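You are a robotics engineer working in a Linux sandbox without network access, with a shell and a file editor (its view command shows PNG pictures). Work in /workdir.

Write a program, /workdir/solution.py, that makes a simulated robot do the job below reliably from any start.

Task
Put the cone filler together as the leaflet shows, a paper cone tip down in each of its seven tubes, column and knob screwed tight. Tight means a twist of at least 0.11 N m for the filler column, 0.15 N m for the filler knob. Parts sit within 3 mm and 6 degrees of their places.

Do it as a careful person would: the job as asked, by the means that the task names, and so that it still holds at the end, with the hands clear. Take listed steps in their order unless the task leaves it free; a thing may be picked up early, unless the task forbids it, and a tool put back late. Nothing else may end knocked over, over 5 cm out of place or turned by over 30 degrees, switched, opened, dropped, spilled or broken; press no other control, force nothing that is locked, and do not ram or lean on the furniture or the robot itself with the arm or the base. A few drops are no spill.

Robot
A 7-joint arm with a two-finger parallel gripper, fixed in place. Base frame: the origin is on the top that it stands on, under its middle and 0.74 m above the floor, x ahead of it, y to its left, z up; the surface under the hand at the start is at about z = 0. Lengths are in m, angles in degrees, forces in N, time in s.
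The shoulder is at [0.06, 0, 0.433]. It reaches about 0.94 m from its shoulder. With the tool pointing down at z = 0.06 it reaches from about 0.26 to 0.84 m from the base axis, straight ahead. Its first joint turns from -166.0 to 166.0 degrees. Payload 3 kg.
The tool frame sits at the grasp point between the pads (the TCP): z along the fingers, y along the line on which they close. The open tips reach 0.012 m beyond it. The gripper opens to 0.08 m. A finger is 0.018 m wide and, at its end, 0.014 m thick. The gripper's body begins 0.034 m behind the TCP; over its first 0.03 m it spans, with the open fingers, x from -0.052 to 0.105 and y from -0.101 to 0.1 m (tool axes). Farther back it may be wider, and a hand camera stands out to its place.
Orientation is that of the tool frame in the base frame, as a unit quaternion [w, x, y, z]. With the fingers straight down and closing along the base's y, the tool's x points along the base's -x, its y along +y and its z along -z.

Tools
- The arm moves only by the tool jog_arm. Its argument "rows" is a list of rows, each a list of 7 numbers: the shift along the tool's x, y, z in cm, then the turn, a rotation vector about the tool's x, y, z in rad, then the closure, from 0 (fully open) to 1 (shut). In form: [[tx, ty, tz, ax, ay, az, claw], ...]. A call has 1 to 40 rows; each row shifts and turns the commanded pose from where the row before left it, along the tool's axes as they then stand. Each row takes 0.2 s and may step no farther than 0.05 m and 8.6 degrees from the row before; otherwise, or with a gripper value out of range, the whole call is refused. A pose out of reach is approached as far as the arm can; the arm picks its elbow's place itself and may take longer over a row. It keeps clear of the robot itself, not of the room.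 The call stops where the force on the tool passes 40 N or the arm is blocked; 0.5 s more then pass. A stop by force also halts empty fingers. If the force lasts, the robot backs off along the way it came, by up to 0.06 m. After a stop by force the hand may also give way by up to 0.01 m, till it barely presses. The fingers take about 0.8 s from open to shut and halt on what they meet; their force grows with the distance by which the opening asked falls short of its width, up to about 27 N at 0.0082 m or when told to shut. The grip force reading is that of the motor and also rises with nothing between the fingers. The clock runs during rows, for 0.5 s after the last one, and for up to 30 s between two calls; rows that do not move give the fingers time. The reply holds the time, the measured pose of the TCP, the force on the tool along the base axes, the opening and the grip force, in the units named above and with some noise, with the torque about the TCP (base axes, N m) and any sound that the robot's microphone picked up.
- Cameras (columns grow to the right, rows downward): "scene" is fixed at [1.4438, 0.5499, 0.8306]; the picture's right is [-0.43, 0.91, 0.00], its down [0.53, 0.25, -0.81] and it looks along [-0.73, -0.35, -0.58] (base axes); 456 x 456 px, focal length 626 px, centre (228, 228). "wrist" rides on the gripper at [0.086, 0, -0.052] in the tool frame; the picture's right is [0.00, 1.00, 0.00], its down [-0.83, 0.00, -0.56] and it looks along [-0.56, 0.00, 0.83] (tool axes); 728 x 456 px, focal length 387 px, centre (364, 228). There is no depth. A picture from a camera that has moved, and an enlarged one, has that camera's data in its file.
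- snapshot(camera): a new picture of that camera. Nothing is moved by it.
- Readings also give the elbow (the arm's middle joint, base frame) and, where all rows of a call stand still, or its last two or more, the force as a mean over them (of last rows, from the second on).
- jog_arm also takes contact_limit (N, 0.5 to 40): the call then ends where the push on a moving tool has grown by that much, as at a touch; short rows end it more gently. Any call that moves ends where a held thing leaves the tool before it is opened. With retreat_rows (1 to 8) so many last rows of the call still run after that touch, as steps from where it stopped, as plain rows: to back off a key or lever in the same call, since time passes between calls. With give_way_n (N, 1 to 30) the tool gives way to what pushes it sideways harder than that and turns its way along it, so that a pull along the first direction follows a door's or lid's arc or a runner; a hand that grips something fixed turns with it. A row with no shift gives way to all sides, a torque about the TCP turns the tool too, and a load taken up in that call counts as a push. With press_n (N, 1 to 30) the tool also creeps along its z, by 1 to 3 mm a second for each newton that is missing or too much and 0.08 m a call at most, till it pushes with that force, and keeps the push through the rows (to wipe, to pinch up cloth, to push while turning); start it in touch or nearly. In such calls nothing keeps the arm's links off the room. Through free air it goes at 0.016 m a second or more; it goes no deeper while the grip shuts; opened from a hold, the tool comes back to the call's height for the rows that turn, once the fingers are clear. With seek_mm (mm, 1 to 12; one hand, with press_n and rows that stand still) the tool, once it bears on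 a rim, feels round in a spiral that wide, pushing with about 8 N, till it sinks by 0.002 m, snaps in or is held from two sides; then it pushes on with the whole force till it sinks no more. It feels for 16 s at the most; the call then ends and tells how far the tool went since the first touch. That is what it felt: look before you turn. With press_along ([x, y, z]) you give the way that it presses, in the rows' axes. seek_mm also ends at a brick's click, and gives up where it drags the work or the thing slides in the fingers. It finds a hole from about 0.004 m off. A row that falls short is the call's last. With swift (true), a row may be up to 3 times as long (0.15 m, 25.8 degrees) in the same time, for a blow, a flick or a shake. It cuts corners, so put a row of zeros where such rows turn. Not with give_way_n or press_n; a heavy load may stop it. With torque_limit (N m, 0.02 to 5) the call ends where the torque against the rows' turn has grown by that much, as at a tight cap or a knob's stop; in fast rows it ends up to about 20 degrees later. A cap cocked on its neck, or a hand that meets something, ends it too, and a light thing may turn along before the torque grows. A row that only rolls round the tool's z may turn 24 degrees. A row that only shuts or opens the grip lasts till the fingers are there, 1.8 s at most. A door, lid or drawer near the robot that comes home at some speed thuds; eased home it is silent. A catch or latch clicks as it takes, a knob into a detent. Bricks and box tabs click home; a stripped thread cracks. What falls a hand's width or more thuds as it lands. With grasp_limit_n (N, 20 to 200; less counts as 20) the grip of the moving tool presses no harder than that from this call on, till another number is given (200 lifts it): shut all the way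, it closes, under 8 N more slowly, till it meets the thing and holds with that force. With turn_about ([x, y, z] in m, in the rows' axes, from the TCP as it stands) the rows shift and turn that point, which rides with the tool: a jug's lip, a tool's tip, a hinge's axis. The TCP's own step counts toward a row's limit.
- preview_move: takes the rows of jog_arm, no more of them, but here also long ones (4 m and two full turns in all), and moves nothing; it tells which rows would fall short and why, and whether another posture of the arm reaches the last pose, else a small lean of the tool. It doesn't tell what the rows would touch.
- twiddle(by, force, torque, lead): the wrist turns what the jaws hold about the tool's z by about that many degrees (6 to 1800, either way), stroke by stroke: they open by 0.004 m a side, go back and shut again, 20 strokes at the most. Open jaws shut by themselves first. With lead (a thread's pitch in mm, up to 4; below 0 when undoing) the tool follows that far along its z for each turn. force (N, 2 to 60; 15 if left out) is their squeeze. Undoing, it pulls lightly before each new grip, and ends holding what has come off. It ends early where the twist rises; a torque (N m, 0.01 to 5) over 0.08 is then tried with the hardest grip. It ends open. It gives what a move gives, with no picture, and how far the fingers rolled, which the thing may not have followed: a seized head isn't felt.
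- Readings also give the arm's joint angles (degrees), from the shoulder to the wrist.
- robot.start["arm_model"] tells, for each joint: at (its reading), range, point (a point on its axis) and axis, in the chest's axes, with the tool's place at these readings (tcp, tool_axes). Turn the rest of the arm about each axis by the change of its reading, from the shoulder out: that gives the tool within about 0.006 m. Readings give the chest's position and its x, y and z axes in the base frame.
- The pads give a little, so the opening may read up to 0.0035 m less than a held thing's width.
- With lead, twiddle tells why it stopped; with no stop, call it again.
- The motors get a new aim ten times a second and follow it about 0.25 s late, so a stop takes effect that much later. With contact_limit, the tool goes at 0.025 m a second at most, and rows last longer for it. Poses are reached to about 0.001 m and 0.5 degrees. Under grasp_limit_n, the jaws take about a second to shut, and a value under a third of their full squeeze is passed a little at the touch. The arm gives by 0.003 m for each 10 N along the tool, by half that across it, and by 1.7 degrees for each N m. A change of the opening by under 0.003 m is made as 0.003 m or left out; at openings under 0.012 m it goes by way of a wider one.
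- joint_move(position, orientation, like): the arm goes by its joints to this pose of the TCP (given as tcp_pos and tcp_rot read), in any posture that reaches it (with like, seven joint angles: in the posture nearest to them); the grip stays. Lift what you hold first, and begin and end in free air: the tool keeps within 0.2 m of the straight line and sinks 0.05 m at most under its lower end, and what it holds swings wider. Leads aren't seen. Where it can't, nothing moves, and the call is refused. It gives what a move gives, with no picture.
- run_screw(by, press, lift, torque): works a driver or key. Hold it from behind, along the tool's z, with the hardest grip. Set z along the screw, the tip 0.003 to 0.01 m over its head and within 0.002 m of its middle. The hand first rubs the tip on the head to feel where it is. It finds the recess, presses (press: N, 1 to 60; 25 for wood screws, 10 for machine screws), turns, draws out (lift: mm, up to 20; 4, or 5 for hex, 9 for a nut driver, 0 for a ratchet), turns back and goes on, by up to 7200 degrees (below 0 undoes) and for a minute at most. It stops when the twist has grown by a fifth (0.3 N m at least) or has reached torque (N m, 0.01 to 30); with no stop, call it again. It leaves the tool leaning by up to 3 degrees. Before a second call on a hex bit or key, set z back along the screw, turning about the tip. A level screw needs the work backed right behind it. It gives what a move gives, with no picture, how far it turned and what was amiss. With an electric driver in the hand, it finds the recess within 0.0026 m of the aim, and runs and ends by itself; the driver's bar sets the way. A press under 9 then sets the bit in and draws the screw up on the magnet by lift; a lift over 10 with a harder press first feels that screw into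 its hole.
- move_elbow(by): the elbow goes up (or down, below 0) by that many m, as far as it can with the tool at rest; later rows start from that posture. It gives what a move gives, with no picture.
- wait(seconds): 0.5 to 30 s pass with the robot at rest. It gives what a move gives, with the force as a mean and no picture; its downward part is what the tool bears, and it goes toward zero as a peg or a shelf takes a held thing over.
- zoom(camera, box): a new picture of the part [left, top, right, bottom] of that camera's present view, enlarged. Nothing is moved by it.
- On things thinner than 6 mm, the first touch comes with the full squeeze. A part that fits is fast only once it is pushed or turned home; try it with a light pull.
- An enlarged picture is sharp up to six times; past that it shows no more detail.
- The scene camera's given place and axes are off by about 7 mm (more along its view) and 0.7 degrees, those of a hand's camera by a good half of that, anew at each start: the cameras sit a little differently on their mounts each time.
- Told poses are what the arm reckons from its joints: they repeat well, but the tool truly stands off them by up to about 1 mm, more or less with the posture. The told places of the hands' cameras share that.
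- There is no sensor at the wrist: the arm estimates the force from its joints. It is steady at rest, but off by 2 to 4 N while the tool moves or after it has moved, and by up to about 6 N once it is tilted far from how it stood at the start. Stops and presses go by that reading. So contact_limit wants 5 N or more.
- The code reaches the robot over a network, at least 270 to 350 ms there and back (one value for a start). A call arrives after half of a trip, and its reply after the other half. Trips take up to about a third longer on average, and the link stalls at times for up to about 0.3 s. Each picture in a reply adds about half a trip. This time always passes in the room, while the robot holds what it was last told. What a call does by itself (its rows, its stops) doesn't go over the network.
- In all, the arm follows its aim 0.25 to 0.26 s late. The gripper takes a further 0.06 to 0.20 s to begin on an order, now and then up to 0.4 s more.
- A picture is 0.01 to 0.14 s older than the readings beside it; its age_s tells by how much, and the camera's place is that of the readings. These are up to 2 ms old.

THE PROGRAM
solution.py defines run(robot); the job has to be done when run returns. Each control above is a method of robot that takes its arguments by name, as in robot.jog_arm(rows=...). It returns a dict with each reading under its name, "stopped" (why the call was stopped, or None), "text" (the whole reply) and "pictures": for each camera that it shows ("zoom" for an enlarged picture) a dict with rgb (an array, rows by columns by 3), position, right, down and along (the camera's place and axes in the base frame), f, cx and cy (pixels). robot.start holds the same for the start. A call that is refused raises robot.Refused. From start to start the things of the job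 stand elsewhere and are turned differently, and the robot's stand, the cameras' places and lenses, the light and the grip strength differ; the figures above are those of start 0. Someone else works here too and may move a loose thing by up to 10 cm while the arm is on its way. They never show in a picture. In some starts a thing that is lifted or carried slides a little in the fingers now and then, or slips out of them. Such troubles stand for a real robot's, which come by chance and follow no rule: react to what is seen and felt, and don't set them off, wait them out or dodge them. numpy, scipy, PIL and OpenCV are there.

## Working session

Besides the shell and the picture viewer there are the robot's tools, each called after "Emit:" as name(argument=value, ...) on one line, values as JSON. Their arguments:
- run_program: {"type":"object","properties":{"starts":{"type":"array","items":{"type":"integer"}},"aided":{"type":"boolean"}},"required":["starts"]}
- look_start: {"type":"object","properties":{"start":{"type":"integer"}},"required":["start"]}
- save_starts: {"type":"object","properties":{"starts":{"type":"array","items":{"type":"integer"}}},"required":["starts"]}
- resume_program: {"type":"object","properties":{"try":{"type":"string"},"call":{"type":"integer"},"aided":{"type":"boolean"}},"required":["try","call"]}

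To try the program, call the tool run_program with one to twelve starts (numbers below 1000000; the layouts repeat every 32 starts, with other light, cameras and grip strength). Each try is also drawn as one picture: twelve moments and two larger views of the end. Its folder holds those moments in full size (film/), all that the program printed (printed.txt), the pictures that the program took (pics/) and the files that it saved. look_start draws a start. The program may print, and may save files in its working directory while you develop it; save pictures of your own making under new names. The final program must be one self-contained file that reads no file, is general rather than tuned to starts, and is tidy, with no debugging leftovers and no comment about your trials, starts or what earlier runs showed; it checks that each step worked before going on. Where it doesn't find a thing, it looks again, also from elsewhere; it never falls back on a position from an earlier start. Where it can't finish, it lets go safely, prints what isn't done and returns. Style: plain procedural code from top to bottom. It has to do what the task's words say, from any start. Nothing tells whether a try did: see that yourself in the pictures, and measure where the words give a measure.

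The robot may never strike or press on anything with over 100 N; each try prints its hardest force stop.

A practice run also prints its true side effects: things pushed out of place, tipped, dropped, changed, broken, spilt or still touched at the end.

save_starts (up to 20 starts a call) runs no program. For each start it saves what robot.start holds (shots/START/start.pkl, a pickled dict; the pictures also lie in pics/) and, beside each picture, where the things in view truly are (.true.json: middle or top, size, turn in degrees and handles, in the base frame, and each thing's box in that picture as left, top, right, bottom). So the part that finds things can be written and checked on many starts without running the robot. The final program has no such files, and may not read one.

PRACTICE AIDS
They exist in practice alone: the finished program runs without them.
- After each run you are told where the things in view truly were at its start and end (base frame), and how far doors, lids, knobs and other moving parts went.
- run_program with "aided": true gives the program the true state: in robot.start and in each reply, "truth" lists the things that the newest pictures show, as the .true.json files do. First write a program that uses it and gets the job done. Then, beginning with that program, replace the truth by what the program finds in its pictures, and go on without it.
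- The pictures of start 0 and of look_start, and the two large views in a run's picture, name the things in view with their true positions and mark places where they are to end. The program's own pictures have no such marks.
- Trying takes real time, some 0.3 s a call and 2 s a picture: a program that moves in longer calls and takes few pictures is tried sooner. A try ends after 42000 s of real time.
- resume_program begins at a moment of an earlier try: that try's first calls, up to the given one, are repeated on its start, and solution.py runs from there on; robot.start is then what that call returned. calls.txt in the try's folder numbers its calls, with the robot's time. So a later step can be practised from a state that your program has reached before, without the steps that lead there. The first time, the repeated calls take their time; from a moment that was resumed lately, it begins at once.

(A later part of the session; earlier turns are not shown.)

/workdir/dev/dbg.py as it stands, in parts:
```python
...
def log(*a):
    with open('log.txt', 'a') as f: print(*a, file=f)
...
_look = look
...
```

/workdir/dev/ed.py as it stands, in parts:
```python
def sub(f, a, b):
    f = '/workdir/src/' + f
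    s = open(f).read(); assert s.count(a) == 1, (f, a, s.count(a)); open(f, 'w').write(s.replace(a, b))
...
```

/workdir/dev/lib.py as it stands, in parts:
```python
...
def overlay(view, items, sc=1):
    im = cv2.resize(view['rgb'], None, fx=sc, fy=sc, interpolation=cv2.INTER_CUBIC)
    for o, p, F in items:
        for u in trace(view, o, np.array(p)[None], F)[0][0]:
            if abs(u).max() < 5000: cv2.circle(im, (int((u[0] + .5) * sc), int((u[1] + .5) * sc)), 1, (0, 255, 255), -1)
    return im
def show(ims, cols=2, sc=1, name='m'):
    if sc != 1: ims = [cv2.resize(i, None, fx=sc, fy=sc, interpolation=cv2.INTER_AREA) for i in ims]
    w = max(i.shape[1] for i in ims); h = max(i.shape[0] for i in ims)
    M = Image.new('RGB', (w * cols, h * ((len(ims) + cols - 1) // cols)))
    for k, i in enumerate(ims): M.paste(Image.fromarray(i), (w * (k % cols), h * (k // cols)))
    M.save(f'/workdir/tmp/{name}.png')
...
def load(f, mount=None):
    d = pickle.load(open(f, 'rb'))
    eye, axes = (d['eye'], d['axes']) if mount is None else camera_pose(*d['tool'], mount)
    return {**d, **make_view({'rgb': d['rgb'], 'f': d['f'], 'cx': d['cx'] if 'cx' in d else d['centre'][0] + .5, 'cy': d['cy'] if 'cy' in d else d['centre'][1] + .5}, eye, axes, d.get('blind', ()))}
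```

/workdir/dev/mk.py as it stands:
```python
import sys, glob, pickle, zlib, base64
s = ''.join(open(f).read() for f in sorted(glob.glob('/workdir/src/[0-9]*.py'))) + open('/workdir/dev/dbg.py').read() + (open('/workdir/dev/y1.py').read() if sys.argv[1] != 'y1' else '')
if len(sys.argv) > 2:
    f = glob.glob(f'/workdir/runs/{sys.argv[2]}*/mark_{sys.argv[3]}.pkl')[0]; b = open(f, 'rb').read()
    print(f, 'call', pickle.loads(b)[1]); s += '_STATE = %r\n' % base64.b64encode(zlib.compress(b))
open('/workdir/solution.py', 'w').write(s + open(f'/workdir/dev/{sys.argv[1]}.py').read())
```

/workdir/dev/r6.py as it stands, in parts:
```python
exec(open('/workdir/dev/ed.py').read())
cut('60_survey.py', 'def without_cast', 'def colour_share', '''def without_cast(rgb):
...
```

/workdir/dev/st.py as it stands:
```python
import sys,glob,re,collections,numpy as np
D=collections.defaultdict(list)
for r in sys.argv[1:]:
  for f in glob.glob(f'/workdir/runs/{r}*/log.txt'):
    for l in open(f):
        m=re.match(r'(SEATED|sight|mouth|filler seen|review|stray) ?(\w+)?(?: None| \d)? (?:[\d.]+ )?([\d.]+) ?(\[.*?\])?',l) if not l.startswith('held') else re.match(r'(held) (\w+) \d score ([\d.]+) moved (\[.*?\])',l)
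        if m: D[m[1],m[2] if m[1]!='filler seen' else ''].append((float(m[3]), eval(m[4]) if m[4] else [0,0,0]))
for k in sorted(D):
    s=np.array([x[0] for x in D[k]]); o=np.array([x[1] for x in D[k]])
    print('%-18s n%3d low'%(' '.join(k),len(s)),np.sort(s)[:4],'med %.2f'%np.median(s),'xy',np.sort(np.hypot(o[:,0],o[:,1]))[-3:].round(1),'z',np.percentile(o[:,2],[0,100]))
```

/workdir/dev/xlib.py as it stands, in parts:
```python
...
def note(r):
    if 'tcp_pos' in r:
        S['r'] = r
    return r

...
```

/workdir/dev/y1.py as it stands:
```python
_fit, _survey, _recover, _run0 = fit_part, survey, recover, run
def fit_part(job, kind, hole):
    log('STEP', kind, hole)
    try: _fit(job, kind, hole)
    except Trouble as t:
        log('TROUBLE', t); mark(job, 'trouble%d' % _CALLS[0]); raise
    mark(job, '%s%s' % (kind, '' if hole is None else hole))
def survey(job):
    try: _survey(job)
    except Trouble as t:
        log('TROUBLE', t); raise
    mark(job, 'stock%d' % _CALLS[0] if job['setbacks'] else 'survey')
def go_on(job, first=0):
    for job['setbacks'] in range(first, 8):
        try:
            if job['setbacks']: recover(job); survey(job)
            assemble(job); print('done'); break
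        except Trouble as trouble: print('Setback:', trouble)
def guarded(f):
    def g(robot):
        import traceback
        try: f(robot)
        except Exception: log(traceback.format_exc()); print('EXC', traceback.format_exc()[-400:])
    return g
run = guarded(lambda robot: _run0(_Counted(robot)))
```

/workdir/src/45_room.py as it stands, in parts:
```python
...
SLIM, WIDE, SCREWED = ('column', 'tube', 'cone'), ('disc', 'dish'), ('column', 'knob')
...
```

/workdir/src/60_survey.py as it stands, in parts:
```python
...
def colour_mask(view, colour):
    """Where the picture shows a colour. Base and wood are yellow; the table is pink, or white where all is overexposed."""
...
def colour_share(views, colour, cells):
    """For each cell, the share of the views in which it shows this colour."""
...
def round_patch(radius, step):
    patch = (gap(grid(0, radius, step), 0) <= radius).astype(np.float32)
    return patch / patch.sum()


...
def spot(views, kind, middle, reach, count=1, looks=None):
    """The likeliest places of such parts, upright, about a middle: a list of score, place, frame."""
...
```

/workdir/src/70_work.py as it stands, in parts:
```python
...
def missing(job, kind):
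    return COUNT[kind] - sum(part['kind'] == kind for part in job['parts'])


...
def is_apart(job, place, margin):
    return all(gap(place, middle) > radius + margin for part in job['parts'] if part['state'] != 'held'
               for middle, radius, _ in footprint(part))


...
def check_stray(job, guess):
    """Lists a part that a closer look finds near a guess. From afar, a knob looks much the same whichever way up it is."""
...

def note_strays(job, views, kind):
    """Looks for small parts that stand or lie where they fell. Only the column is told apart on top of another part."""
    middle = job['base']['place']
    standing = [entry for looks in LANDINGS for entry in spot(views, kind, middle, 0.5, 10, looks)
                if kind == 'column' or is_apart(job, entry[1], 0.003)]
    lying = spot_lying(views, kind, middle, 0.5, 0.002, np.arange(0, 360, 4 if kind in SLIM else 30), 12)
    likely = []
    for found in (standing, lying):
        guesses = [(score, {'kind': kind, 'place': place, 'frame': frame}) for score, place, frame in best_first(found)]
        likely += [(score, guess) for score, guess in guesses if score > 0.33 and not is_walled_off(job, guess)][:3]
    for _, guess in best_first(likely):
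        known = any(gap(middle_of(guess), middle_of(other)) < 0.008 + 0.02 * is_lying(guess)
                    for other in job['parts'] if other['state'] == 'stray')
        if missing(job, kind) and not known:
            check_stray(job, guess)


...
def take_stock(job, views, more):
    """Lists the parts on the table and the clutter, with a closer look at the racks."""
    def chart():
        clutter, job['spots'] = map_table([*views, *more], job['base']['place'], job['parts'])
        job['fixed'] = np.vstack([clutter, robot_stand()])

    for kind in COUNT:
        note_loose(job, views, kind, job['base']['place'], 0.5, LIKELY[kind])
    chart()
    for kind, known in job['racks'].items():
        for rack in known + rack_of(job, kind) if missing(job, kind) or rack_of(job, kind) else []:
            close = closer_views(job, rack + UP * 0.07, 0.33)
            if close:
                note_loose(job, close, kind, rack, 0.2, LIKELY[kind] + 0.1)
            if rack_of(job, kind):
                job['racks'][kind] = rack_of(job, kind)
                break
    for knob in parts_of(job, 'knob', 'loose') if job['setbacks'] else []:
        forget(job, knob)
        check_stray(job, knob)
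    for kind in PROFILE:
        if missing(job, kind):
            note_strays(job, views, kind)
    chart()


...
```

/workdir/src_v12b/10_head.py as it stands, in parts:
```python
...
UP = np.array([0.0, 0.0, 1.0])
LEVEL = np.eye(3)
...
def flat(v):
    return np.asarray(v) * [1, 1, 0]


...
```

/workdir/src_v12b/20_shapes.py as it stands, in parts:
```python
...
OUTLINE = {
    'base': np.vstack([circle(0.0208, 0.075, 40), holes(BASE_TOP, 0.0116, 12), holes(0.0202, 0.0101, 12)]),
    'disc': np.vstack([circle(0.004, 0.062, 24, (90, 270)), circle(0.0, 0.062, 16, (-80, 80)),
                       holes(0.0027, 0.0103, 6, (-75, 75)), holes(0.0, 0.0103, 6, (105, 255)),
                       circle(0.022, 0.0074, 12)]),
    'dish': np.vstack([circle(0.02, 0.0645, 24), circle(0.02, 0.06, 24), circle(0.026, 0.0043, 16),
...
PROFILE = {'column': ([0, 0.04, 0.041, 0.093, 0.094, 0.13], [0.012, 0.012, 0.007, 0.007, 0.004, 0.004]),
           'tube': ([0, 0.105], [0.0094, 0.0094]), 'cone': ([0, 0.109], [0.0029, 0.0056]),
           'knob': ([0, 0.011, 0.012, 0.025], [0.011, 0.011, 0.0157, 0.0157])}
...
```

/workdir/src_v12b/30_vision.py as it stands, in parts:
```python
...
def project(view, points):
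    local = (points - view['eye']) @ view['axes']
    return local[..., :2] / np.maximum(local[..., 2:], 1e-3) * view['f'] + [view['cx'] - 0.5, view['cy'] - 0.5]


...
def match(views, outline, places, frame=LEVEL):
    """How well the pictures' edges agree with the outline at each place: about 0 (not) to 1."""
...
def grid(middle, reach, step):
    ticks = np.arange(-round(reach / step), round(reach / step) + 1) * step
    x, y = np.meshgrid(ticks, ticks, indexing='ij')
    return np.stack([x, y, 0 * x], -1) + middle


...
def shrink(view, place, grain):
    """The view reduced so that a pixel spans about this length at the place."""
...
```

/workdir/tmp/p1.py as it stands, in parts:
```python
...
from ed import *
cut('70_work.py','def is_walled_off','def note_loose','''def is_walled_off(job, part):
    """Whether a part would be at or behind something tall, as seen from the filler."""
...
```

View /workdir/tmp/m.png

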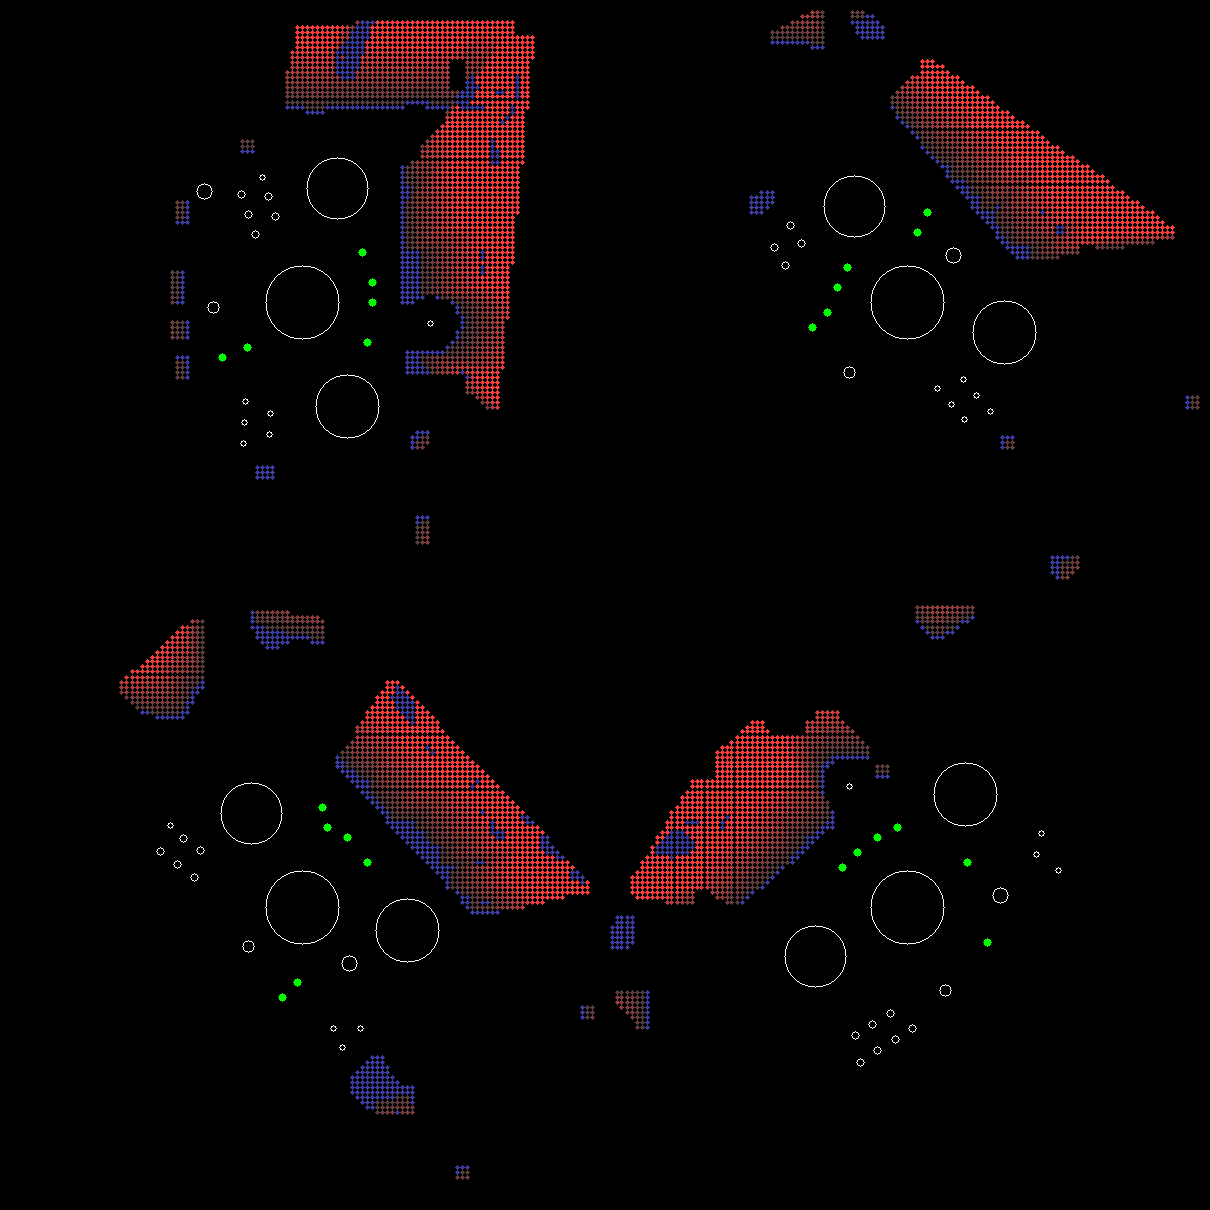

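```bash
cd /workdir; python3 dev/mk.py y1; cp -r src src_v13
```

```text
(no output)
```

Emit:
run_program(starts=[31,26,40,49])

```text
start 31: the program ran to its end; ended at 1221 s after 522 calls; force stops 0; side effects: none; picture: runs/075_start31/film.png
truly, at the start (base frame, m): filler base middle [0.507, 0.087, 0.017], turned -170.0 degrees; guide disc middle [0.733, 0.014, 0.011], turned -76.0 degrees; cone tube middle [0.762, 0.22, 0.059], turned -161.0 degrees; paper cone middle [0.309, 0.201, 0.061], turned 177.0 degrees; cone tube middle [0.722, 0.207, 0.059], turned -161.0 degrees; paper cone middle [0.267, 0.204, 0.061], turned 177.0 degrees; cone tube middle [0.683, 0.193, 0.059], turned -161.0 degrees; paper cone middle [0.225, 0.206, 0.061], turned 177.0 degrees; cone tube middle [0.643, 0.179, 0.059], turned -161.0 degrees; paper cone middle [0.183, 0.208, 0.061], turned 177.0 degrees; cone tube middle [0.758, 0.166, 0.059], turned -161.0 degrees; paper cone middle [0.285, 0.152, 0.061], turned 177.0 degrees; cone tube middle [0.719, 0.153, 0.059], turned -161.0 degrees; paper cone middle [0.243, 0.155, 0.061], turned 177.0 degrees; cone tube middle [0.679, 0.139, 0.059], turned -161.0 degrees; paper cone middle [0.201, 0.157, 0.061], turned 177.0 degrees
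truly, at the end (base frame, m): filler base middle [0.507, 0.086, 0.017], turned -170.0 degrees; guide disc middle [0.507, 0.086, 0.073], turned -68.0 degrees; cone tube middle [0.545, 0.065, 0.063], turned 45.0 degrees; paper cone middle [0.546, 0.102, 0.069], turned 159.0 degrees; cone tube middle [0.479, 0.054, 0.063], turned -86.0 degrees; paper cone middle [0.52, 0.125, 0.069], turned 152.0 degrees; cone tube middle [0.482, 0.121, 0.063], turned 2.0 degrees; paper cone middle [0.464, 0.089, 0.069], turned -40.0 degrees; cone tube middle [0.546, 0.103, 0.063], turned -134.0 degrees; paper cone middle [0.478, 0.056, 0.069], turned 53.0 degrees; cone tube middle [0.514, 0.045, 0.063], turned -146.0 degrees; paper cone middle [0.482, 0.121, 0.069], turned -129.0 degrees; cone tube middle [0.464, 0.088, 0.063], turned -17.0 degrees; paper cone middle [0.512, 0.044, 0.069], turned 127.0 degrees; cone tube middle [0.519, 0.127, 0.063], turned -109.0 degrees; paper cone middle [0.544, 0.064, 0.069], turned 142.0 degrees
Setback: the tube is not where it was
The cone filler is put together.

start 26: the program ran to its end; ended at 1106 s after 505 calls; force stops 0; side effects: none; picture: runs/075_start26/film.png
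truly, at the start (base frame, m): filler base middle [0.289, -0.315, 0.017], turned 88.0 degrees; guide disc middle [0.192, -0.129, 0.011], turned 40.0 degrees; cone tube middle [-0.022, -0.219, 0.059], turned -57.0 degrees; paper cone middle [0.361, -0.617, 0.061], turned -15.0 degrees; cone tube middle [0.001, -0.255, 0.059], turned -57.0 degrees; paper cone middle [0.401, -0.627, 0.061], turned -15.0 degrees; cone tube middle [0.024, -0.29, 0.059], turned -57.0 degrees; paper cone middle [0.442, -0.638, 0.061], turned -15.0 degrees; cone tube middle [0.046, -0.326, 0.059], turned -57.0 degrees; paper cone middle [0.482, -0.648, 0.061], turned -15.0 degrees; cone tube middle [0.032, -0.21, 0.059], turned -57.0 degrees; paper cone middle [0.394, -0.574, 0.061], turned -15.0 degrees; cone tube middle [0.055, -0.245, 0.059], turned -57.0 degrees; paper cone middle [0.434, -0.584, 0.061], turned -15.0 degrees; cone tube middle [0.077, -0.281, 0.059], turned -57.0 degrees; paper cone middle [0.475, -0.595, 0.061], turned -15.0 degrees
truly, at the end (base frame, m): filler base middle [0.289, -0.315, 0.017], turned 88.0 degrees; guide disc middle [0.29, -0.315, 0.073], turned -16.0 degrees; cone tube middle [0.298, -0.357, 0.063], turned 22.0 degrees; paper cone middle [0.302, -0.274, 0.069], turned -53.0 degrees; cone tube middle [0.247, -0.313, 0.063], turned -73.0 degrees; paper cone middle [0.247, -0.312, 0.069], turned -132.0 degrees; paper cone middle [0.296, -0.357, 0.069], turned -44.0 degrees; paper cone middle [0.327, -0.336, 0.069], turned -7.0 degrees; cone tube middle [0.328, -0.335, 0.063], turned -59.0 degrees; paper cone middle [0.33, -0.3, 0.069], turned 16.0 degrees; cone tube middle [0.262, -0.347, 0.063], turned -62.0 degrees; paper cone middle [0.265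, -0.278, 0.069], turned -5.0 degrees; paper cone middle [0.26, -0.346, 0.069], turned 9.0 degrees; filling dish middle [0.289, -0.315, 0.129], turned -119.0 degrees; filler knob middle [0.289, -0.315, 0.155], turned 28.0 degrees; peg block middle [0.122, -0.392, 0.011], turned -78.0 degrees
The cone filler is put together.

start 40: the program ran to its end; ended at 1624 s after 706 calls; force stops 0; side effects: none; picture: runs/075_start40/film.png
truly, at the start (base frame, m): filler base middle [0.09, -0.528, 0.017], turned -69.0 degrees; guide disc middle [0.025, -0.762, 0.011], turned -12.0 degrees; cone tube middle [0.193, -0.829, 0.059], turned 78.0 degrees; paper cone middle [0.201, -0.327, 0.061], turned 99.0 degrees; cone tube middle [0.202, -0.788, 0.059], turned 78.0 degrees; paper cone middle [0.194, -0.285, 0.061], turned 99.0 degrees; cone tube middle [0.211, -0.747, 0.059], turned 78.0 degrees; paper cone middle [0.188, -0.244, 0.061], turned 99.0 degrees; cone tube middle [0.22, -0.706, 0.059], turned 78.0 degrees; paper cone middle [0.182, -0.202, 0.061], turned 99.0 degrees; cone tube middle [0.149, -0.798, 0.059], turned 78.0 degrees; paper cone middle [0.148, -0.314, 0.061], turned 99.0 degrees; cone tube middle [0.158, -0.757, 0.059], turned 78.0 degrees; paper cone middle [0.142, -0.272, 0.061], turned 99.0 degrees; cone tube middle [0.167, -0.716, 0.059], turned 78.0 degrees; paper cone middle [0.135, -0.231, 0.061], turned 99.0 degrees
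truly, at the end (base frame, m): filler base middle [0.09, -0.528, 0.017], turned -69.0 degrees; guide disc middle [0.091, -0.528, 0.073], turned -75.0 degrees; cone tube middle [0.126, -0.553, 0.063], turned -117.0 degrees; paper cone middle [0.131, -0.515, 0.069], turned 124.0 degrees; cone tube middle [0.059, -0.557, 0.063], turned -66.0 degrees; paper cone middle [0.071, -0.491, 0.069], turned -17.0 degrees; cone tube middle [0.07, -0.491, 0.063], turned -174.0 degrees; paper cone middle [0.06, -0.556, 0.069], turned 73.0 degrees; paper cone middle [0.127, -0.552, 0.069], turned 72.0 degrees; cone tube middle [0.093, -0.571, 0.063], turned -116.0 degrees; paper cone middle [0.107, -0.488, 0.069], turned 146.0 degrees; cone tube middle [0.048, -0.521, 0.063], turned -161.0 degrees; paper cone middle [0.049, -0.52, 0.069], turned 72.0 degrees; cone tube middle [0.132, -0.516, 0.063], turned -153.0 degrees; paper cone middle [0.094, -0.57, 0.069], turned 101.0 degrees; filling dish middle [0.091, -0.528, 0.129], turned -82.0 degrees
Setback: no column was found
Setback: the tube slipped out of the fingers
Setback: the dish is not where it was
Setback: no dish was found
Setback: no dish was found
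Setback: the knob slipped out of the fingers
The cone filler is put together.

start 49: the program ran to its end; ended at 1117 s after 494 calls; force stops 0; side effects: none; picture: runs/075_start49/film.png
truly, at the start (base frame, m): filler base middle [0.303, 0.411, 0.017], turned -152.0 degrees; guide disc middle [0.496, 0.516, 0.011], turned -134.0 degrees; cone tube middle [0.484, 0.719, 0.059], turned -148.0 degrees; paper cone middle [0.13, 0.351, 0.061], turned -139.0 degrees; cone tube middle [0.448, 0.697, 0.059], turned -148.0 degrees; paper cone middle [0.099, 0.324, 0.061], turned -139.0 degrees; cone tube middle [0.413, 0.675, 0.059], turned -148.0 degrees; paper cone middle [0.067, 0.296, 0.061], turned -139.0 degrees; cone tube middle [0.377, 0.653, 0.059], turned -148.0 degrees; paper cone middle [0.035, 0.268, 0.061], turned -139.0 degrees; cone tube middle [0.493, 0.666, 0.059], turned -148.0 degrees; paper cone middle [0.147, 0.3, 0.061], turned -139.0 degrees; cone tube middle [0.457, 0.644, 0.059], turned -148.0 degrees; paper cone middle [0.116, 0.272, 0.061], turned -139.0 degrees; cone tube middle [0.421, 0.621, 0.059], turned -148.0 degrees; paper cone middle [0.084, 0.244, 0.061], turned -139.0 degrees
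truly, at the end (base frame, m): filler base middle [0.303, 0.411, 0.017], turned -152.0 degrees; guide disc middle [0.304, 0.411, 0.073], turned -156.0 degrees; cone tube middle [0.345, 0.401, 0.063], turned 38.0 degrees; paper cone middle [0.337, 0.437, 0.069], turned -149.0 degrees; cone tube middle [0.322, 0.373, 0.063], turned -10.0 degrees; paper cone middle [0.303, 0.456, 0.069], turned 164.0 degrees; paper cone middle [0.262, 0.402, 0.069], turned -154.0 degrees; cone tube middle [0.304, 0.455, 0.063], turned -67.0 degrees; paper cone middle [0.322, 0.373, 0.069], turned 131.0 degrees; cone tube middle [0.284, 0.373, 0.063], turned 176.0 degrees; paper cone middle [0.271, 0.439, 0.069], turned -111.0 degrees; cone tube middle [0.27, 0.439, 0.063], turned 38.0 degrees; paper cone middle [0.285, 0.373, 0.069], turned -134.0 degrees; cone tube middle [0.337, 0.438, 0.063], turned -90.0 degrees; paper cone middle [0.345, 0.402, 0.069], turned 179.0 degrees; filling dish middle [0.303, 0.411, 0.129], turned 148.0 degrees
The cone filler is put together.
```

```bash
cd /workdir; python3 dev/st.py 075 2>&1 | cut -c1-220 | head -40; grep -H "step clear" runs/075*/log.txt; grep -E "^(column|dish|stray|TROUBLE|MARK st|MARK sur|sight dish|review dish)" runs/075_start40/log.txt | cut -c1-170 | head -60
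```

```text
SEATED column      n  4 low [0.7  0.7  0.71 0.77] med 0.70 xy [0.2 0.4 0.5] z [-0.3  0.4]
SEATED cone        n 28 low [0.83 0.84 0.85 0.89] med 0.96 xy [1.8 2.  2.3] z [-0.4  0.2]
SEATED disc        n  4 low [0.8  0.86 0.89 0.9 ] med 0.88 xy [0.2 0.3 0.5] z [0.5 1.7]
SEATED dish        n  4 low [0.68 0.75 0.75 0.79] med 0.75 xy [0.6 0.7 0.7] z [-0.6  0.3]
SEATED knob        n  4 low [0.76 0.77 0.8  0.84] med 0.79 xy [0.4 0.6 0.7] z [0.9 1.7]
SEATED tube        n 28 low [0.51 0.53 0.6  0.65] med 0.72 xy [1.6 1.8 1.8] z [-0.4  1.5]
filler seen        n  8 low [0.   0.   0.83 0.91] med 0.92 xy [0. 0. 0.] z [0. 0.]
held column        n  8 low [0.53 0.61 0.62 0.64] med 0.65 xy [0.4 0.4 0.4] z [0.1 0.6]
held cone          n 28 low [0.3  0.5  0.51 0.51] med 0.61 xy [0.9 1.2 1.3] z [-1.3  0.8]
held disc          n  4 low [0.66 0.69 0.72 0.78] med 0.70 xy [0.5 0.6 1.9] z [-0.7  0.2]
held dish          n  4 low [0.71 0.73 0.79 0.85] med 0.76 xy [0.4 0.5 0.6] z [0.4 0.5]
held knob          n  4 low [0.58 0.61 0.72 0.81] med 0.67 xy [0.2 0.3 1.4] z [-1.2  2.4]
held tube          n 56 low [0.45 0.45 0.45 0.48] med 0.64 xy [1.3 1.3 1.3] z [-0.7  0.6]
mouth base         n  8 low [0.92 0.92 0.93 0.93] med 0.93 xy [0.2 0.3 0.3] z [-0.4  0.6]
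mouth disc         n 56 low [0.48 0.49 0.5  0.5 ] med 0.69 xy [1.2 1.3 1.4] z [0.1 2.1]
mouth dish         n  4 low [0.65 0.67 0.71 0.75] med 0.69 xy [0.6 0.8 1. ] z [-0.9  0. ]
mouth tube         n 28 low [0.68 0.72 0.72 0.72] med 0.77 xy [1.3 1.4 1.7] z [-0.5  1.6]
review column      n  1 low [0.07] med 0.07 xy [2.1] z [-11. -11.]
review cone        n 36 low [0.37 0.46 0.53 0.62] med 1.10 xy [2.1 3.2 3.6] z [-12.   0.]
review dish        n  3 low [0.34 0.37 0.41] med 0.37 xy [0.5 0.5 0.7] z [-11.  -9.]
review knob        n  1 low [0.29] med 0.29 xy [1.8] z [14. 14.]
review tube        n 42 low [0.09 0.11 0.12 0.13] med 0.68 xy [3.6 4.3 4.9] z [-12.  40.]
sight column       n  8 low [0.52 0.62 0.64 0.67] med 0.68 xy [0.4 1.7 2.9] z [0. 0.]
sight cone         n 56 low [0.76 0.77 0.77 0.77] med 0.89 xy [1.3 1.4 1.9] z [0. 0.]
sight disc         n  8 low [0.78 0.87 0.89 0.9 ] med 0.91 xy [1.5 1.5 2.1] z [0. 0.]
sight dish         n 10 low [0.05 0.8  0.81 0.82] med 0.84 xy [2.1 2.5 3. ] z [-0.1  0. ]
sight knob         n 10 low [0.82 0.88 0.88 0.88] med 0.90 xy [0.6 0.9 1.4] z [0. 0.]
sight tube         n 59 low [0.43 0.46 0.61 0.62] med 0.77 xy [1.1 1.3 2.1] z [0. 0.]
stray column       n  5 low [0.   0.08 0.21 0.24] med 0.21 xy [550.1 551.2 753.6] z [ 8.6 91. ]
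stray knob         n  7 low [0.86 0.87 0.87 0.87] med 0.87 xy [381.4 384.  780.8] z [12.5 12.5]
runs/075_start26/log.txt:step clear [30.0, 0.0, 0.0] 0.0 26.4
runs/075_start26/log.txt:step clear [0.0, 0.0, 0.0] 53.7 62.1
runs/075_start31/log.txt:step clear [0.0, 0.0, 0.0] 23.6 33.6
runs/075_start31/log.txt:step clear [0.0, 0.0, 0.0] 48.4 50.9
runs/075_start40/log.txt:step clear [0.0, 0.0, 0.0] 27.5 67.5
runs/075_start40/log.txt:step clear [0.0, 0.0, 0.0] 8.0 40.9
runs/075_start49/log.txt:step clear [0.0, 0.0, 0.0] 27.5 52.9
runs/075_start49/log.txt:step clear [0.0, 0.0, 0.0] 22.6 40.3
dish [0.69, 0.31, 0.22, 0.14, 0.14, 0.14, 0.13] [[-2.7, -244.5, 0.0]]
column [0.3] [[-138.0, -404.5, 10.0]]
stray column 0.26 [248.8, -491.9, 87.0] False
stray column 0.21 [248.4, -490.8, 91.0] False
stray column 0.08 [189.9, -169.6, 8.6] -111
stray column 0.24 [154.9, -737.5, 87.0] False
stray column 0.0 [205.5, -121.0, 9.7] 69
MARK survey 60 cpu 29
TROUBLE no column was found
dish [0.72, 0.32, 0.23, 0.18, 0.15, 0.11, 0.11] [[-2.1, -245.2, 0.0]]
column [0.51] [[247.9, -497.2, 10.0]]
stray knob 0.87 [264.2, -274.3, 12.5] False
MARK stock92 92 cpu 40
TROUBLE the tube slipped out of the fingers
dish [0.83, 0.2, 0.17, 0.16, 0.14, 0.12, 0.1] [[-1.8, -244.9, 0.0]]
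stray knob 0.88 [264.2, -275.0, 12.5] False
MARK stock316 316 cpu 86
sight dish 0.85 [1.3, 0.9, -0.0] [-0.5, -244.0, -0.0]
sight dish 0.05 [-2.0, 2.3, 0.0] [-2.5, -241.8, -0.0]
TROUBLE the dish is not where it was
review dish None 0.34 [0.5, 0.0, -11.0]
dish [0.41, 0.15, 0.13, 0.09, 0.09, 0.07, 0.05] [[-43.1, -212.8, 0.0]]
stray knob 0.88 [264.1, -274.0, 12.5] False
MARK stock548 548 cpu 130
TROUBLE no dish was found
review dish None 0.41 [0.5, 0.0, -9.0]
dish [0.44, 0.21, 0.2, 0.12, 0.1, 0.1, 0.08] [[-43.1, -213.5, 0.0]]
stray knob 0.87 [264.3, -274.6, 12.5] False
MARK stock574 574 cpu 136
TROUBLE no dish was found
review dish None 0.37 [0.5, 0.5, -11.0]
dish [0.76, 0.24, 0.14, 0.13, 0.12, 0.1, 0.08] [[-43.8, -212.8, 0.0]]
stray knob 0.87 [264.5, -274.8, 12.5] False
MARK stock598 598 cpu 148
sight dish 0.81 [2.5, 0.2, -0.0] [-41.3, -212.6, -0.0]
sight dish 0.8 [0.0, 0.2, -0.0] [-41.2, -212.4, -0.0]
TROUBLE the knob slipped out of the fingers
stray knob 0.86 [266.1, -276.9, 12.5] False
MARK stock656 656 cpu 160
```

View /workdir/runs/075_start31/film.png

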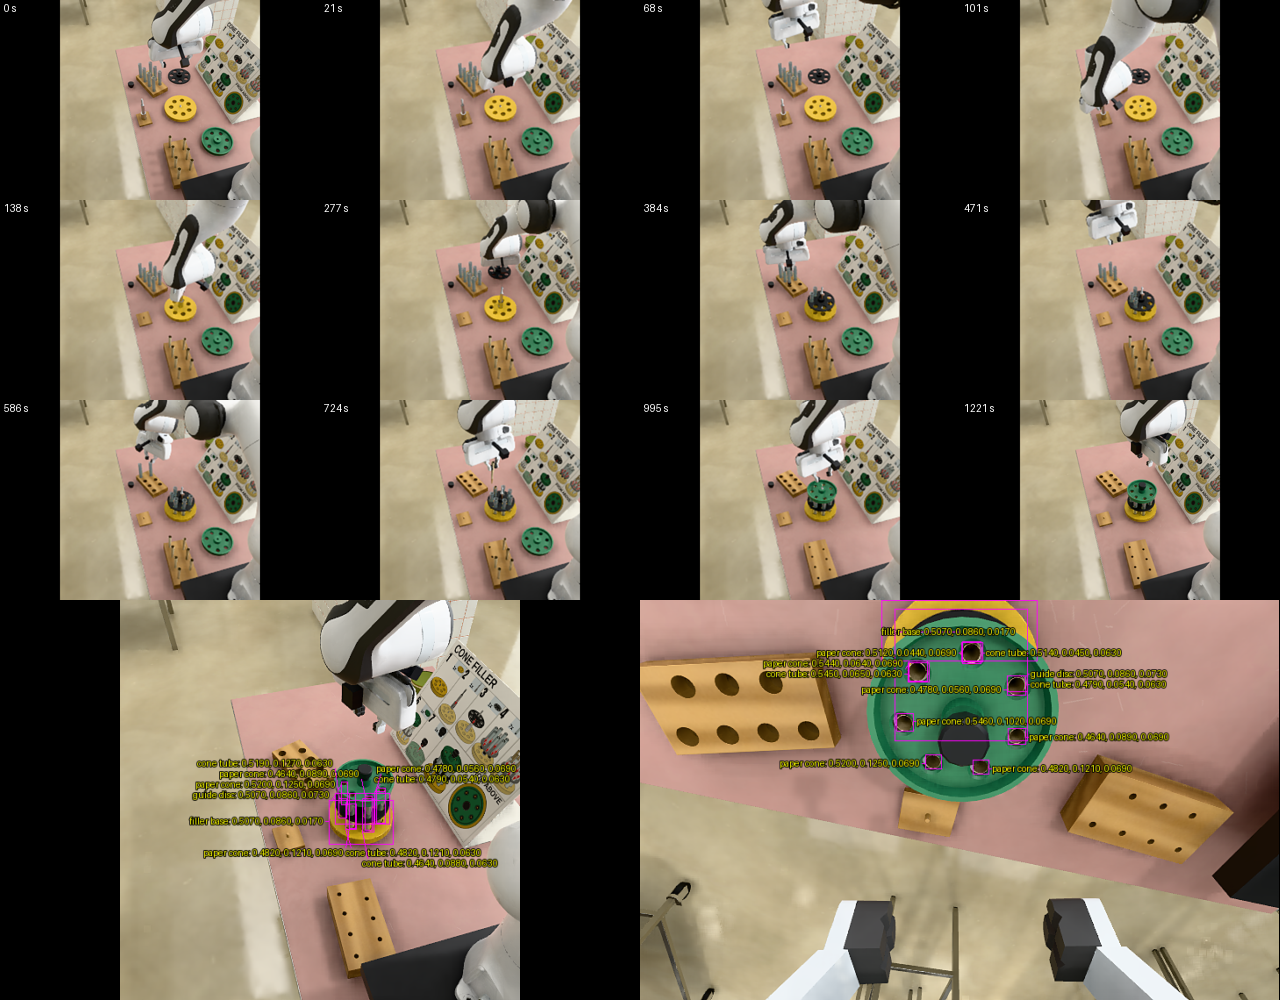

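```bash
cd /workdir; export OMP_NUM_THREADS=1 OPENBLAS_NUM_THREADS=1; grep -m1 -H "^column" runs/*_start40/log.txt runs/*_start8/log.txt runs/*_start72/log.txt runs/*_start104/log.txt runs/*_start168/log.txt | cut -c1-150; cat > dev/r8.py <<'E'
exec(open('/workdir/dev/lib.py').read())
d='/workdir/runs/075_start40'
job=pickle.load(open(d+'/mark_survey.pkl','rb'))[0]
fs=sorted(glob.glob(d+'/*_look.pkl'))
views=[load(f,job['mount']) for f in fs[:4]]
p=np.array([0.2479,-0.4972,0.01])
cells=grid(flat(p),0.04,0.004)
print('yellow',cv2.filter2D(colour_share(views,'yellow',cells+UP*0.015),-1,round_patch(0.028,0.004))[10,10],'table',cv2.filter2D(colour_share(views,'table',cells),-1,round_patch(0.016,0.004))[10,10])
ims=[]
for v in views:
    print(project(v,p), match([shrink(v,p,0.001)],OUTLINE['column'],p))
    m=np.dstack([(colour_mask(v,'table')+colour_mask(v,'pink'))/2,colour_mask(v,'yellow'),colour_mask(v,'black')])*255
    ims+=[overlay(v,[(OUTLINE['column'],p,LEVEL)]),m.astype(np.uint8)]
show(ims,2,0.8)
E
python3 dev/r8.py
```

```text
runs/043_start40/log.txt:column [0.49, 0.32] [[249.2, -497.0, 10.0]]
runs/075_start40/log.txt:column [0.3] [[-138.0, -404.5, 10.0]]
runs/038_start8/log.txt:column [0.46] [[247.9, -498.0, 10.0]]
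runs/056_start72/log.txt:column [0.48, 0.28] [[249.7, -499.0, 10.0]]
runs/071_start104/log.txt:column [0.52, 0.28] [[250.6, -497.3, 10.0]]
runs/056_start168/log.txt:column [0.49, 0.3] [[248.1, -497.3, 10.0]]
runs/057_start168/log.txt:column [0.49, 0.3] [[248.2, -497.3, 10.0]]
yellow 0.7552136098056176 table 2.2204460492503132e-17
[409.28650188  57.98312325] [0.45047735]
[512.27837403 191.14442814] [0.55731957]
[332.39402914 257.40792679] [0.55683263]
[224.19208737 165.50575247] [0.47942672]
```

View /workdir/tmp/m.png

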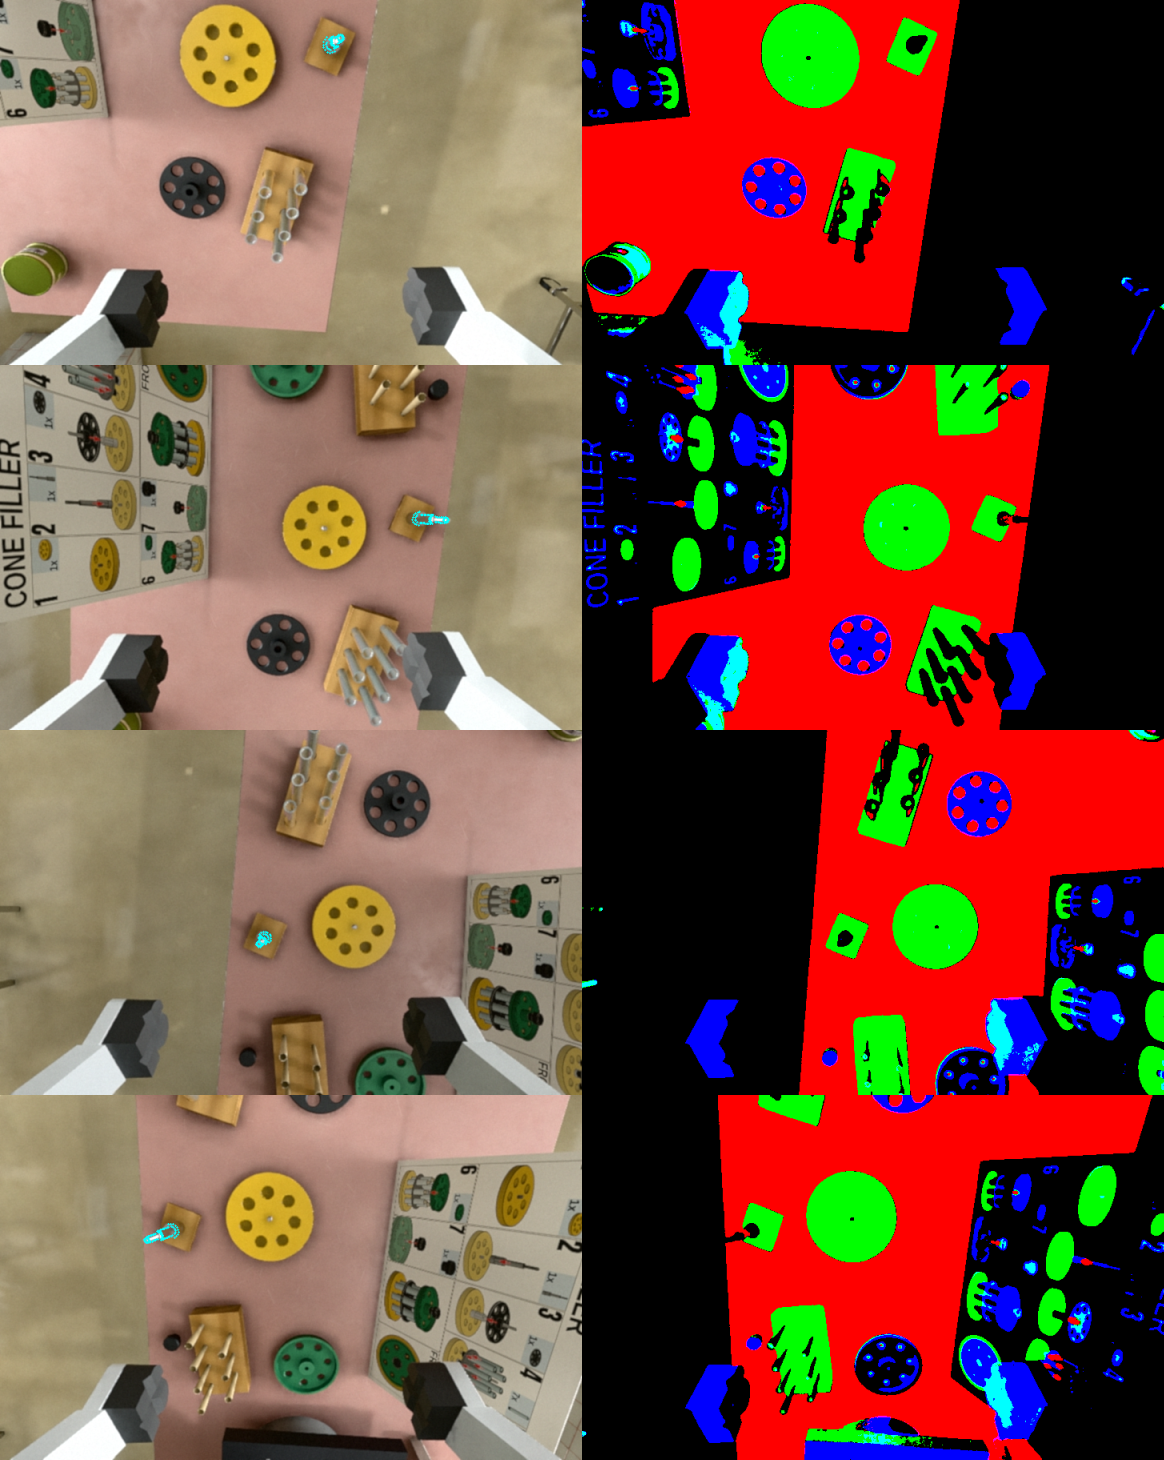

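```bash
cd /workdir; grep -E "^(tube|cone|knob) " runs/075_start40/log.txt | head -6 | cut -c1-330; grep -c "no column was found" runs/0[4-7]*/log.txt | grep -v ":0"; grep -hE "^TROUBLE" runs/05[6-9]*/log.txt runs/06[0-2]*/log.txt runs/07[1-5]*/log.txt | sort | uniq -c | sort -rn
```

```text
tube [0.65, 0.63, 0.63, 0.58, 0.57, 0.55, 0.48] [[214.6, -747.9, 6.0], [161.3, -757.8, 6.0], [170.0, -717.1, 6.0], [206.0, -788.5, 6.0], [151.9, -799.2, 6.0], [221.3, -705.8, 6.0], [196.6, -829.8, 6.0]]
cone [0.67, 0.65, 0.6, 0.43, 0.42, 0.28, 0.25] [[201.3, -324.5, 6.0], [146.6, -313.2, 6.0], [193.3, -284.5, 6.0], [139.9, -271.8, 6.0], [243.2, -498.5, 6.0], [180.6, -200.5, 6.0], [-302.7, -323.8, 6.0]]
knob [0.87] [[262.6, -274.5, 0.0]]
cone [0.79, 0.78, 0.77, 0.73, 0.69, 0.67, 0.66, 0.29] [[201.0, -326.5, 6.0], [187.6, -243.8, 6.0], [135.0, -230.5, 6.0], [148.3, -313.9, 6.0], [142.3, -271.2, 6.0], [181.7, -202.5, 6.0], [194.3, -285.2, 6.0]]
tube [0.69, 0.65, 0.63, 0.6, 0.6, 0.58, 0.58, 0.34, 0.3, 0.29, 0.22] [[158.9, -757.0, 6.0], [166.9, -715.7, 6.0], [150.2, -797.7, 6.0], [203.6, -787.7, 6.0], [220.9, -705.7, 6.0], [212.2, -747.1, 6.0], [195.6, -829.7, 6.0]]
tube [0.61, 0.6, 0.58, 0.57, 0.56, 0.56, 0.41] [[214.6, -747.8, 6.0], [223.3, -706.5, 6.0], [161.3, -757.8, 6.0], [152.0, -798.5, 6.0], [170.0, -716.4, 6.0], [205.3, -788.5, 6.0], [195.3, -829.8, 6.0]]
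runs/056_start72/log.txt:5
runs/062_start19/log.txt:5
runs/075_start40/log.txt:1
     11 TROUBLE no column was found
      6 TROUBLE the filler is not where it was
      5 TROUBLE the tube slipped out of the fingers
      5 TROUBLE the dish is not where it was
      5 TROUBLE the disc is not where it was
      4 TROUBLE no dish was found
      3 TROUBLE the dish is out of reach
      3 TROUBLE no tube was found
      2 TROUBLE the knob would not go in
      2 TROUBLE the knob is not where it was
      2 TROUBLE the dish slipped out of the fingers
      2 TROUBLE the column slipped out of the fingers
      1 TROUBLE the tube would not go in
      1 TROUBLE the tube is not where it was
      1 TROUBLE the knob slipped out of the fingers
      1 TROUBLE the knob is out of reach
      1 TROUBLE the disc slipped out of the fingers
      1 TROUBLE the cone is not where it was
      1 TROUBLE the cone does not seem to sit right
      1 TROUBLE no cone was found
```

```bash
cd /workdir; python3 - <<'E'
exec(open('/workdir/dev/ed.py').read())
sub('70_work.py', '''def note_strays(job, views, kind):''', '''def note_overlooked(job, views, kind):
    """Looks closer at the likeliest free place of a part that was half hidden from afar, or taken for another."""
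    found = [entry for entry in spot(views, kind, job['base']['place'], 0.5, 4) if is_apart(job, entry[1], 0.02)]
    log('overlooked', kind, [round(float(e[0]), 2) for e in found])
    if found and found[0][0] > 0.35:
        check_stray(job, {'kind': kind, 'place': found[0][1], 'frame': found[0][2]})


def note_strays(job, views, kind):''')
sub('70_work.py', '''    for kind in PROFILE:
        if missing(job, kind):
            note_strays(job, views, kind)
''', '''    for note, kinds in ((note_overlooked, (*WIDE, 'column')), (note_strays, PROFILE)):
        for kind in kinds:
            if missing(job, kind):
                note(job, views, kind)
''')
E
ls runs/075_start40/mark_* | tr '\n' ' '; python3 dev/mk.py x21 075_start40 $(ls runs/075_start40/ | grep -o 'trouble5[0-3][0-9]' | head -1)
```

```text
runs/075_start40/mark_column.pkl runs/075_start40/mark_cone0.pkl runs/075_start40/mark_cone1.pkl runs/075_start40/mark_cone2.pkl runs/075_start40/mark_cone3.pkl runs/075_start40/mark_cone4.pkl runs/075_start40/mark_cone5.pkl runs/075_start40/mark_cone6.pkl runs/075_start40/mark_disc.pkl runs/075_start40/mark_dish.pkl runs/075_start40/mark_knob.pkl runs/075_start40/mark_stock316.pkl runs/075_start40/mark_stock548.pkl runs/075_start40/mark_stock574.pkl runs/075_start40/mark_stock598.pkl runs/075_start40/mark_stock656.pkl runs/075_start40/mark_stock92.pkl runs/075_start40/mark_survey.pkl runs/075_start40/mark_trouble286.pkl runs/075_start40/mark_trouble523.pkl runs/075_start40/mark_trouble548.pkl runs/075_start40/mark_trouble574.pkl runs/075_start40/mark_trouble60.pkl runs/075_start40/mark_trouble633.pkl runs/075_start40/mark_tube0.pkl runs/075_start40/mark_tube1.pkl runs/075_start40/mark_tube2.pkl runs/075_start40/mark_tube3.pkl runs/075_start40/mark_tube4.pkl runs/075_start40/mark_tube5.pkl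 runs/075_start40/mark_tube6.pkl /workdir/runs/075_start40/mark_trouble523.pkl call 523
```

Emit:
resume_program(try="075_start40", call=523)

```text
start 40: the program ran to its end; ended at 1641 s after 192 calls; force stops 0; side effects: none; picture: runs/076_start40/film.png
truly, at the start (base frame, m): filler base middle [0.09, -0.528, 0.017], turned -69.0 degrees; guide disc middle [0.025, -0.762, 0.011], turned -12.0 degrees; cone tube middle [0.193, -0.829, 0.059], turned 78.0 degrees; paper cone middle [0.201, -0.327, 0.061], turned 99.0 degrees; cone tube middle [0.202, -0.788, 0.059], turned 78.0 degrees; paper cone middle [0.194, -0.285, 0.061], turned 99.0 degrees; cone tube middle [0.211, -0.747, 0.059], turned 78.0 degrees; paper cone middle [0.188, -0.244, 0.061], turned 99.0 degrees; cone tube middle [0.22, -0.706, 0.059], turned 78.0 degrees; paper cone middle [0.182, -0.202, 0.061], turned 99.0 degrees; cone tube middle [0.149, -0.798, 0.059], turned 78.0 degrees; paper cone middle [0.148, -0.314, 0.061], turned 99.0 degrees; cone tube middle [0.158, -0.757, 0.059], turned 78.0 degrees; paper cone middle [0.142, -0.272, 0.061], turned 99.0 degrees; cone tube middle [0.167, -0.716, 0.059], turned 78.0 degrees; paper cone middle [0.135, -0.231, 0.061], turned 99.0 degrees
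truly, at the end (base frame, m): filler base middle [0.09, -0.528, 0.017], turned -69.0 degrees; guide disc middle [0.09, -0.528, 0.073], turned -74.0 degrees; cone tube middle [0.126, -0.552, 0.063], turned -116.0 degrees; paper cone middle [0.13, -0.515, 0.069], turned 124.0 degrees; cone tube middle [0.059, -0.557, 0.063], turned -66.0 degrees; paper cone middle [0.07, -0.491, 0.069], turned -24.0 degrees; cone tube middle [0.069, -0.491, 0.063], turned -174.0 degrees; paper cone middle [0.06, -0.556, 0.069], turned 74.0 degrees; paper cone middle [0.127, -0.552, 0.069], turned 76.0 degrees; cone tube middle [0.093, -0.571, 0.063], turned -116.0 degrees; paper cone middle [0.106, -0.488, 0.069], turned 146.0 degrees; cone tube middle [0.048, -0.522, 0.063], turned -161.0 degrees; paper cone middle [0.048, -0.52, 0.069], turned 71.0 degrees; cone tube middle [0.131, -0.516, 0.063], turned -153.0 degrees; paper cone middle [0.093, -0.571, 0.069], turned 101.0 degrees; filling dish middle [0.09, -0.528, 0.129], turned -81.0 degrees
Setback: the dish is not where it was
Setback: the knob slipped out of the fingers
Setback: no knob was found
done
```

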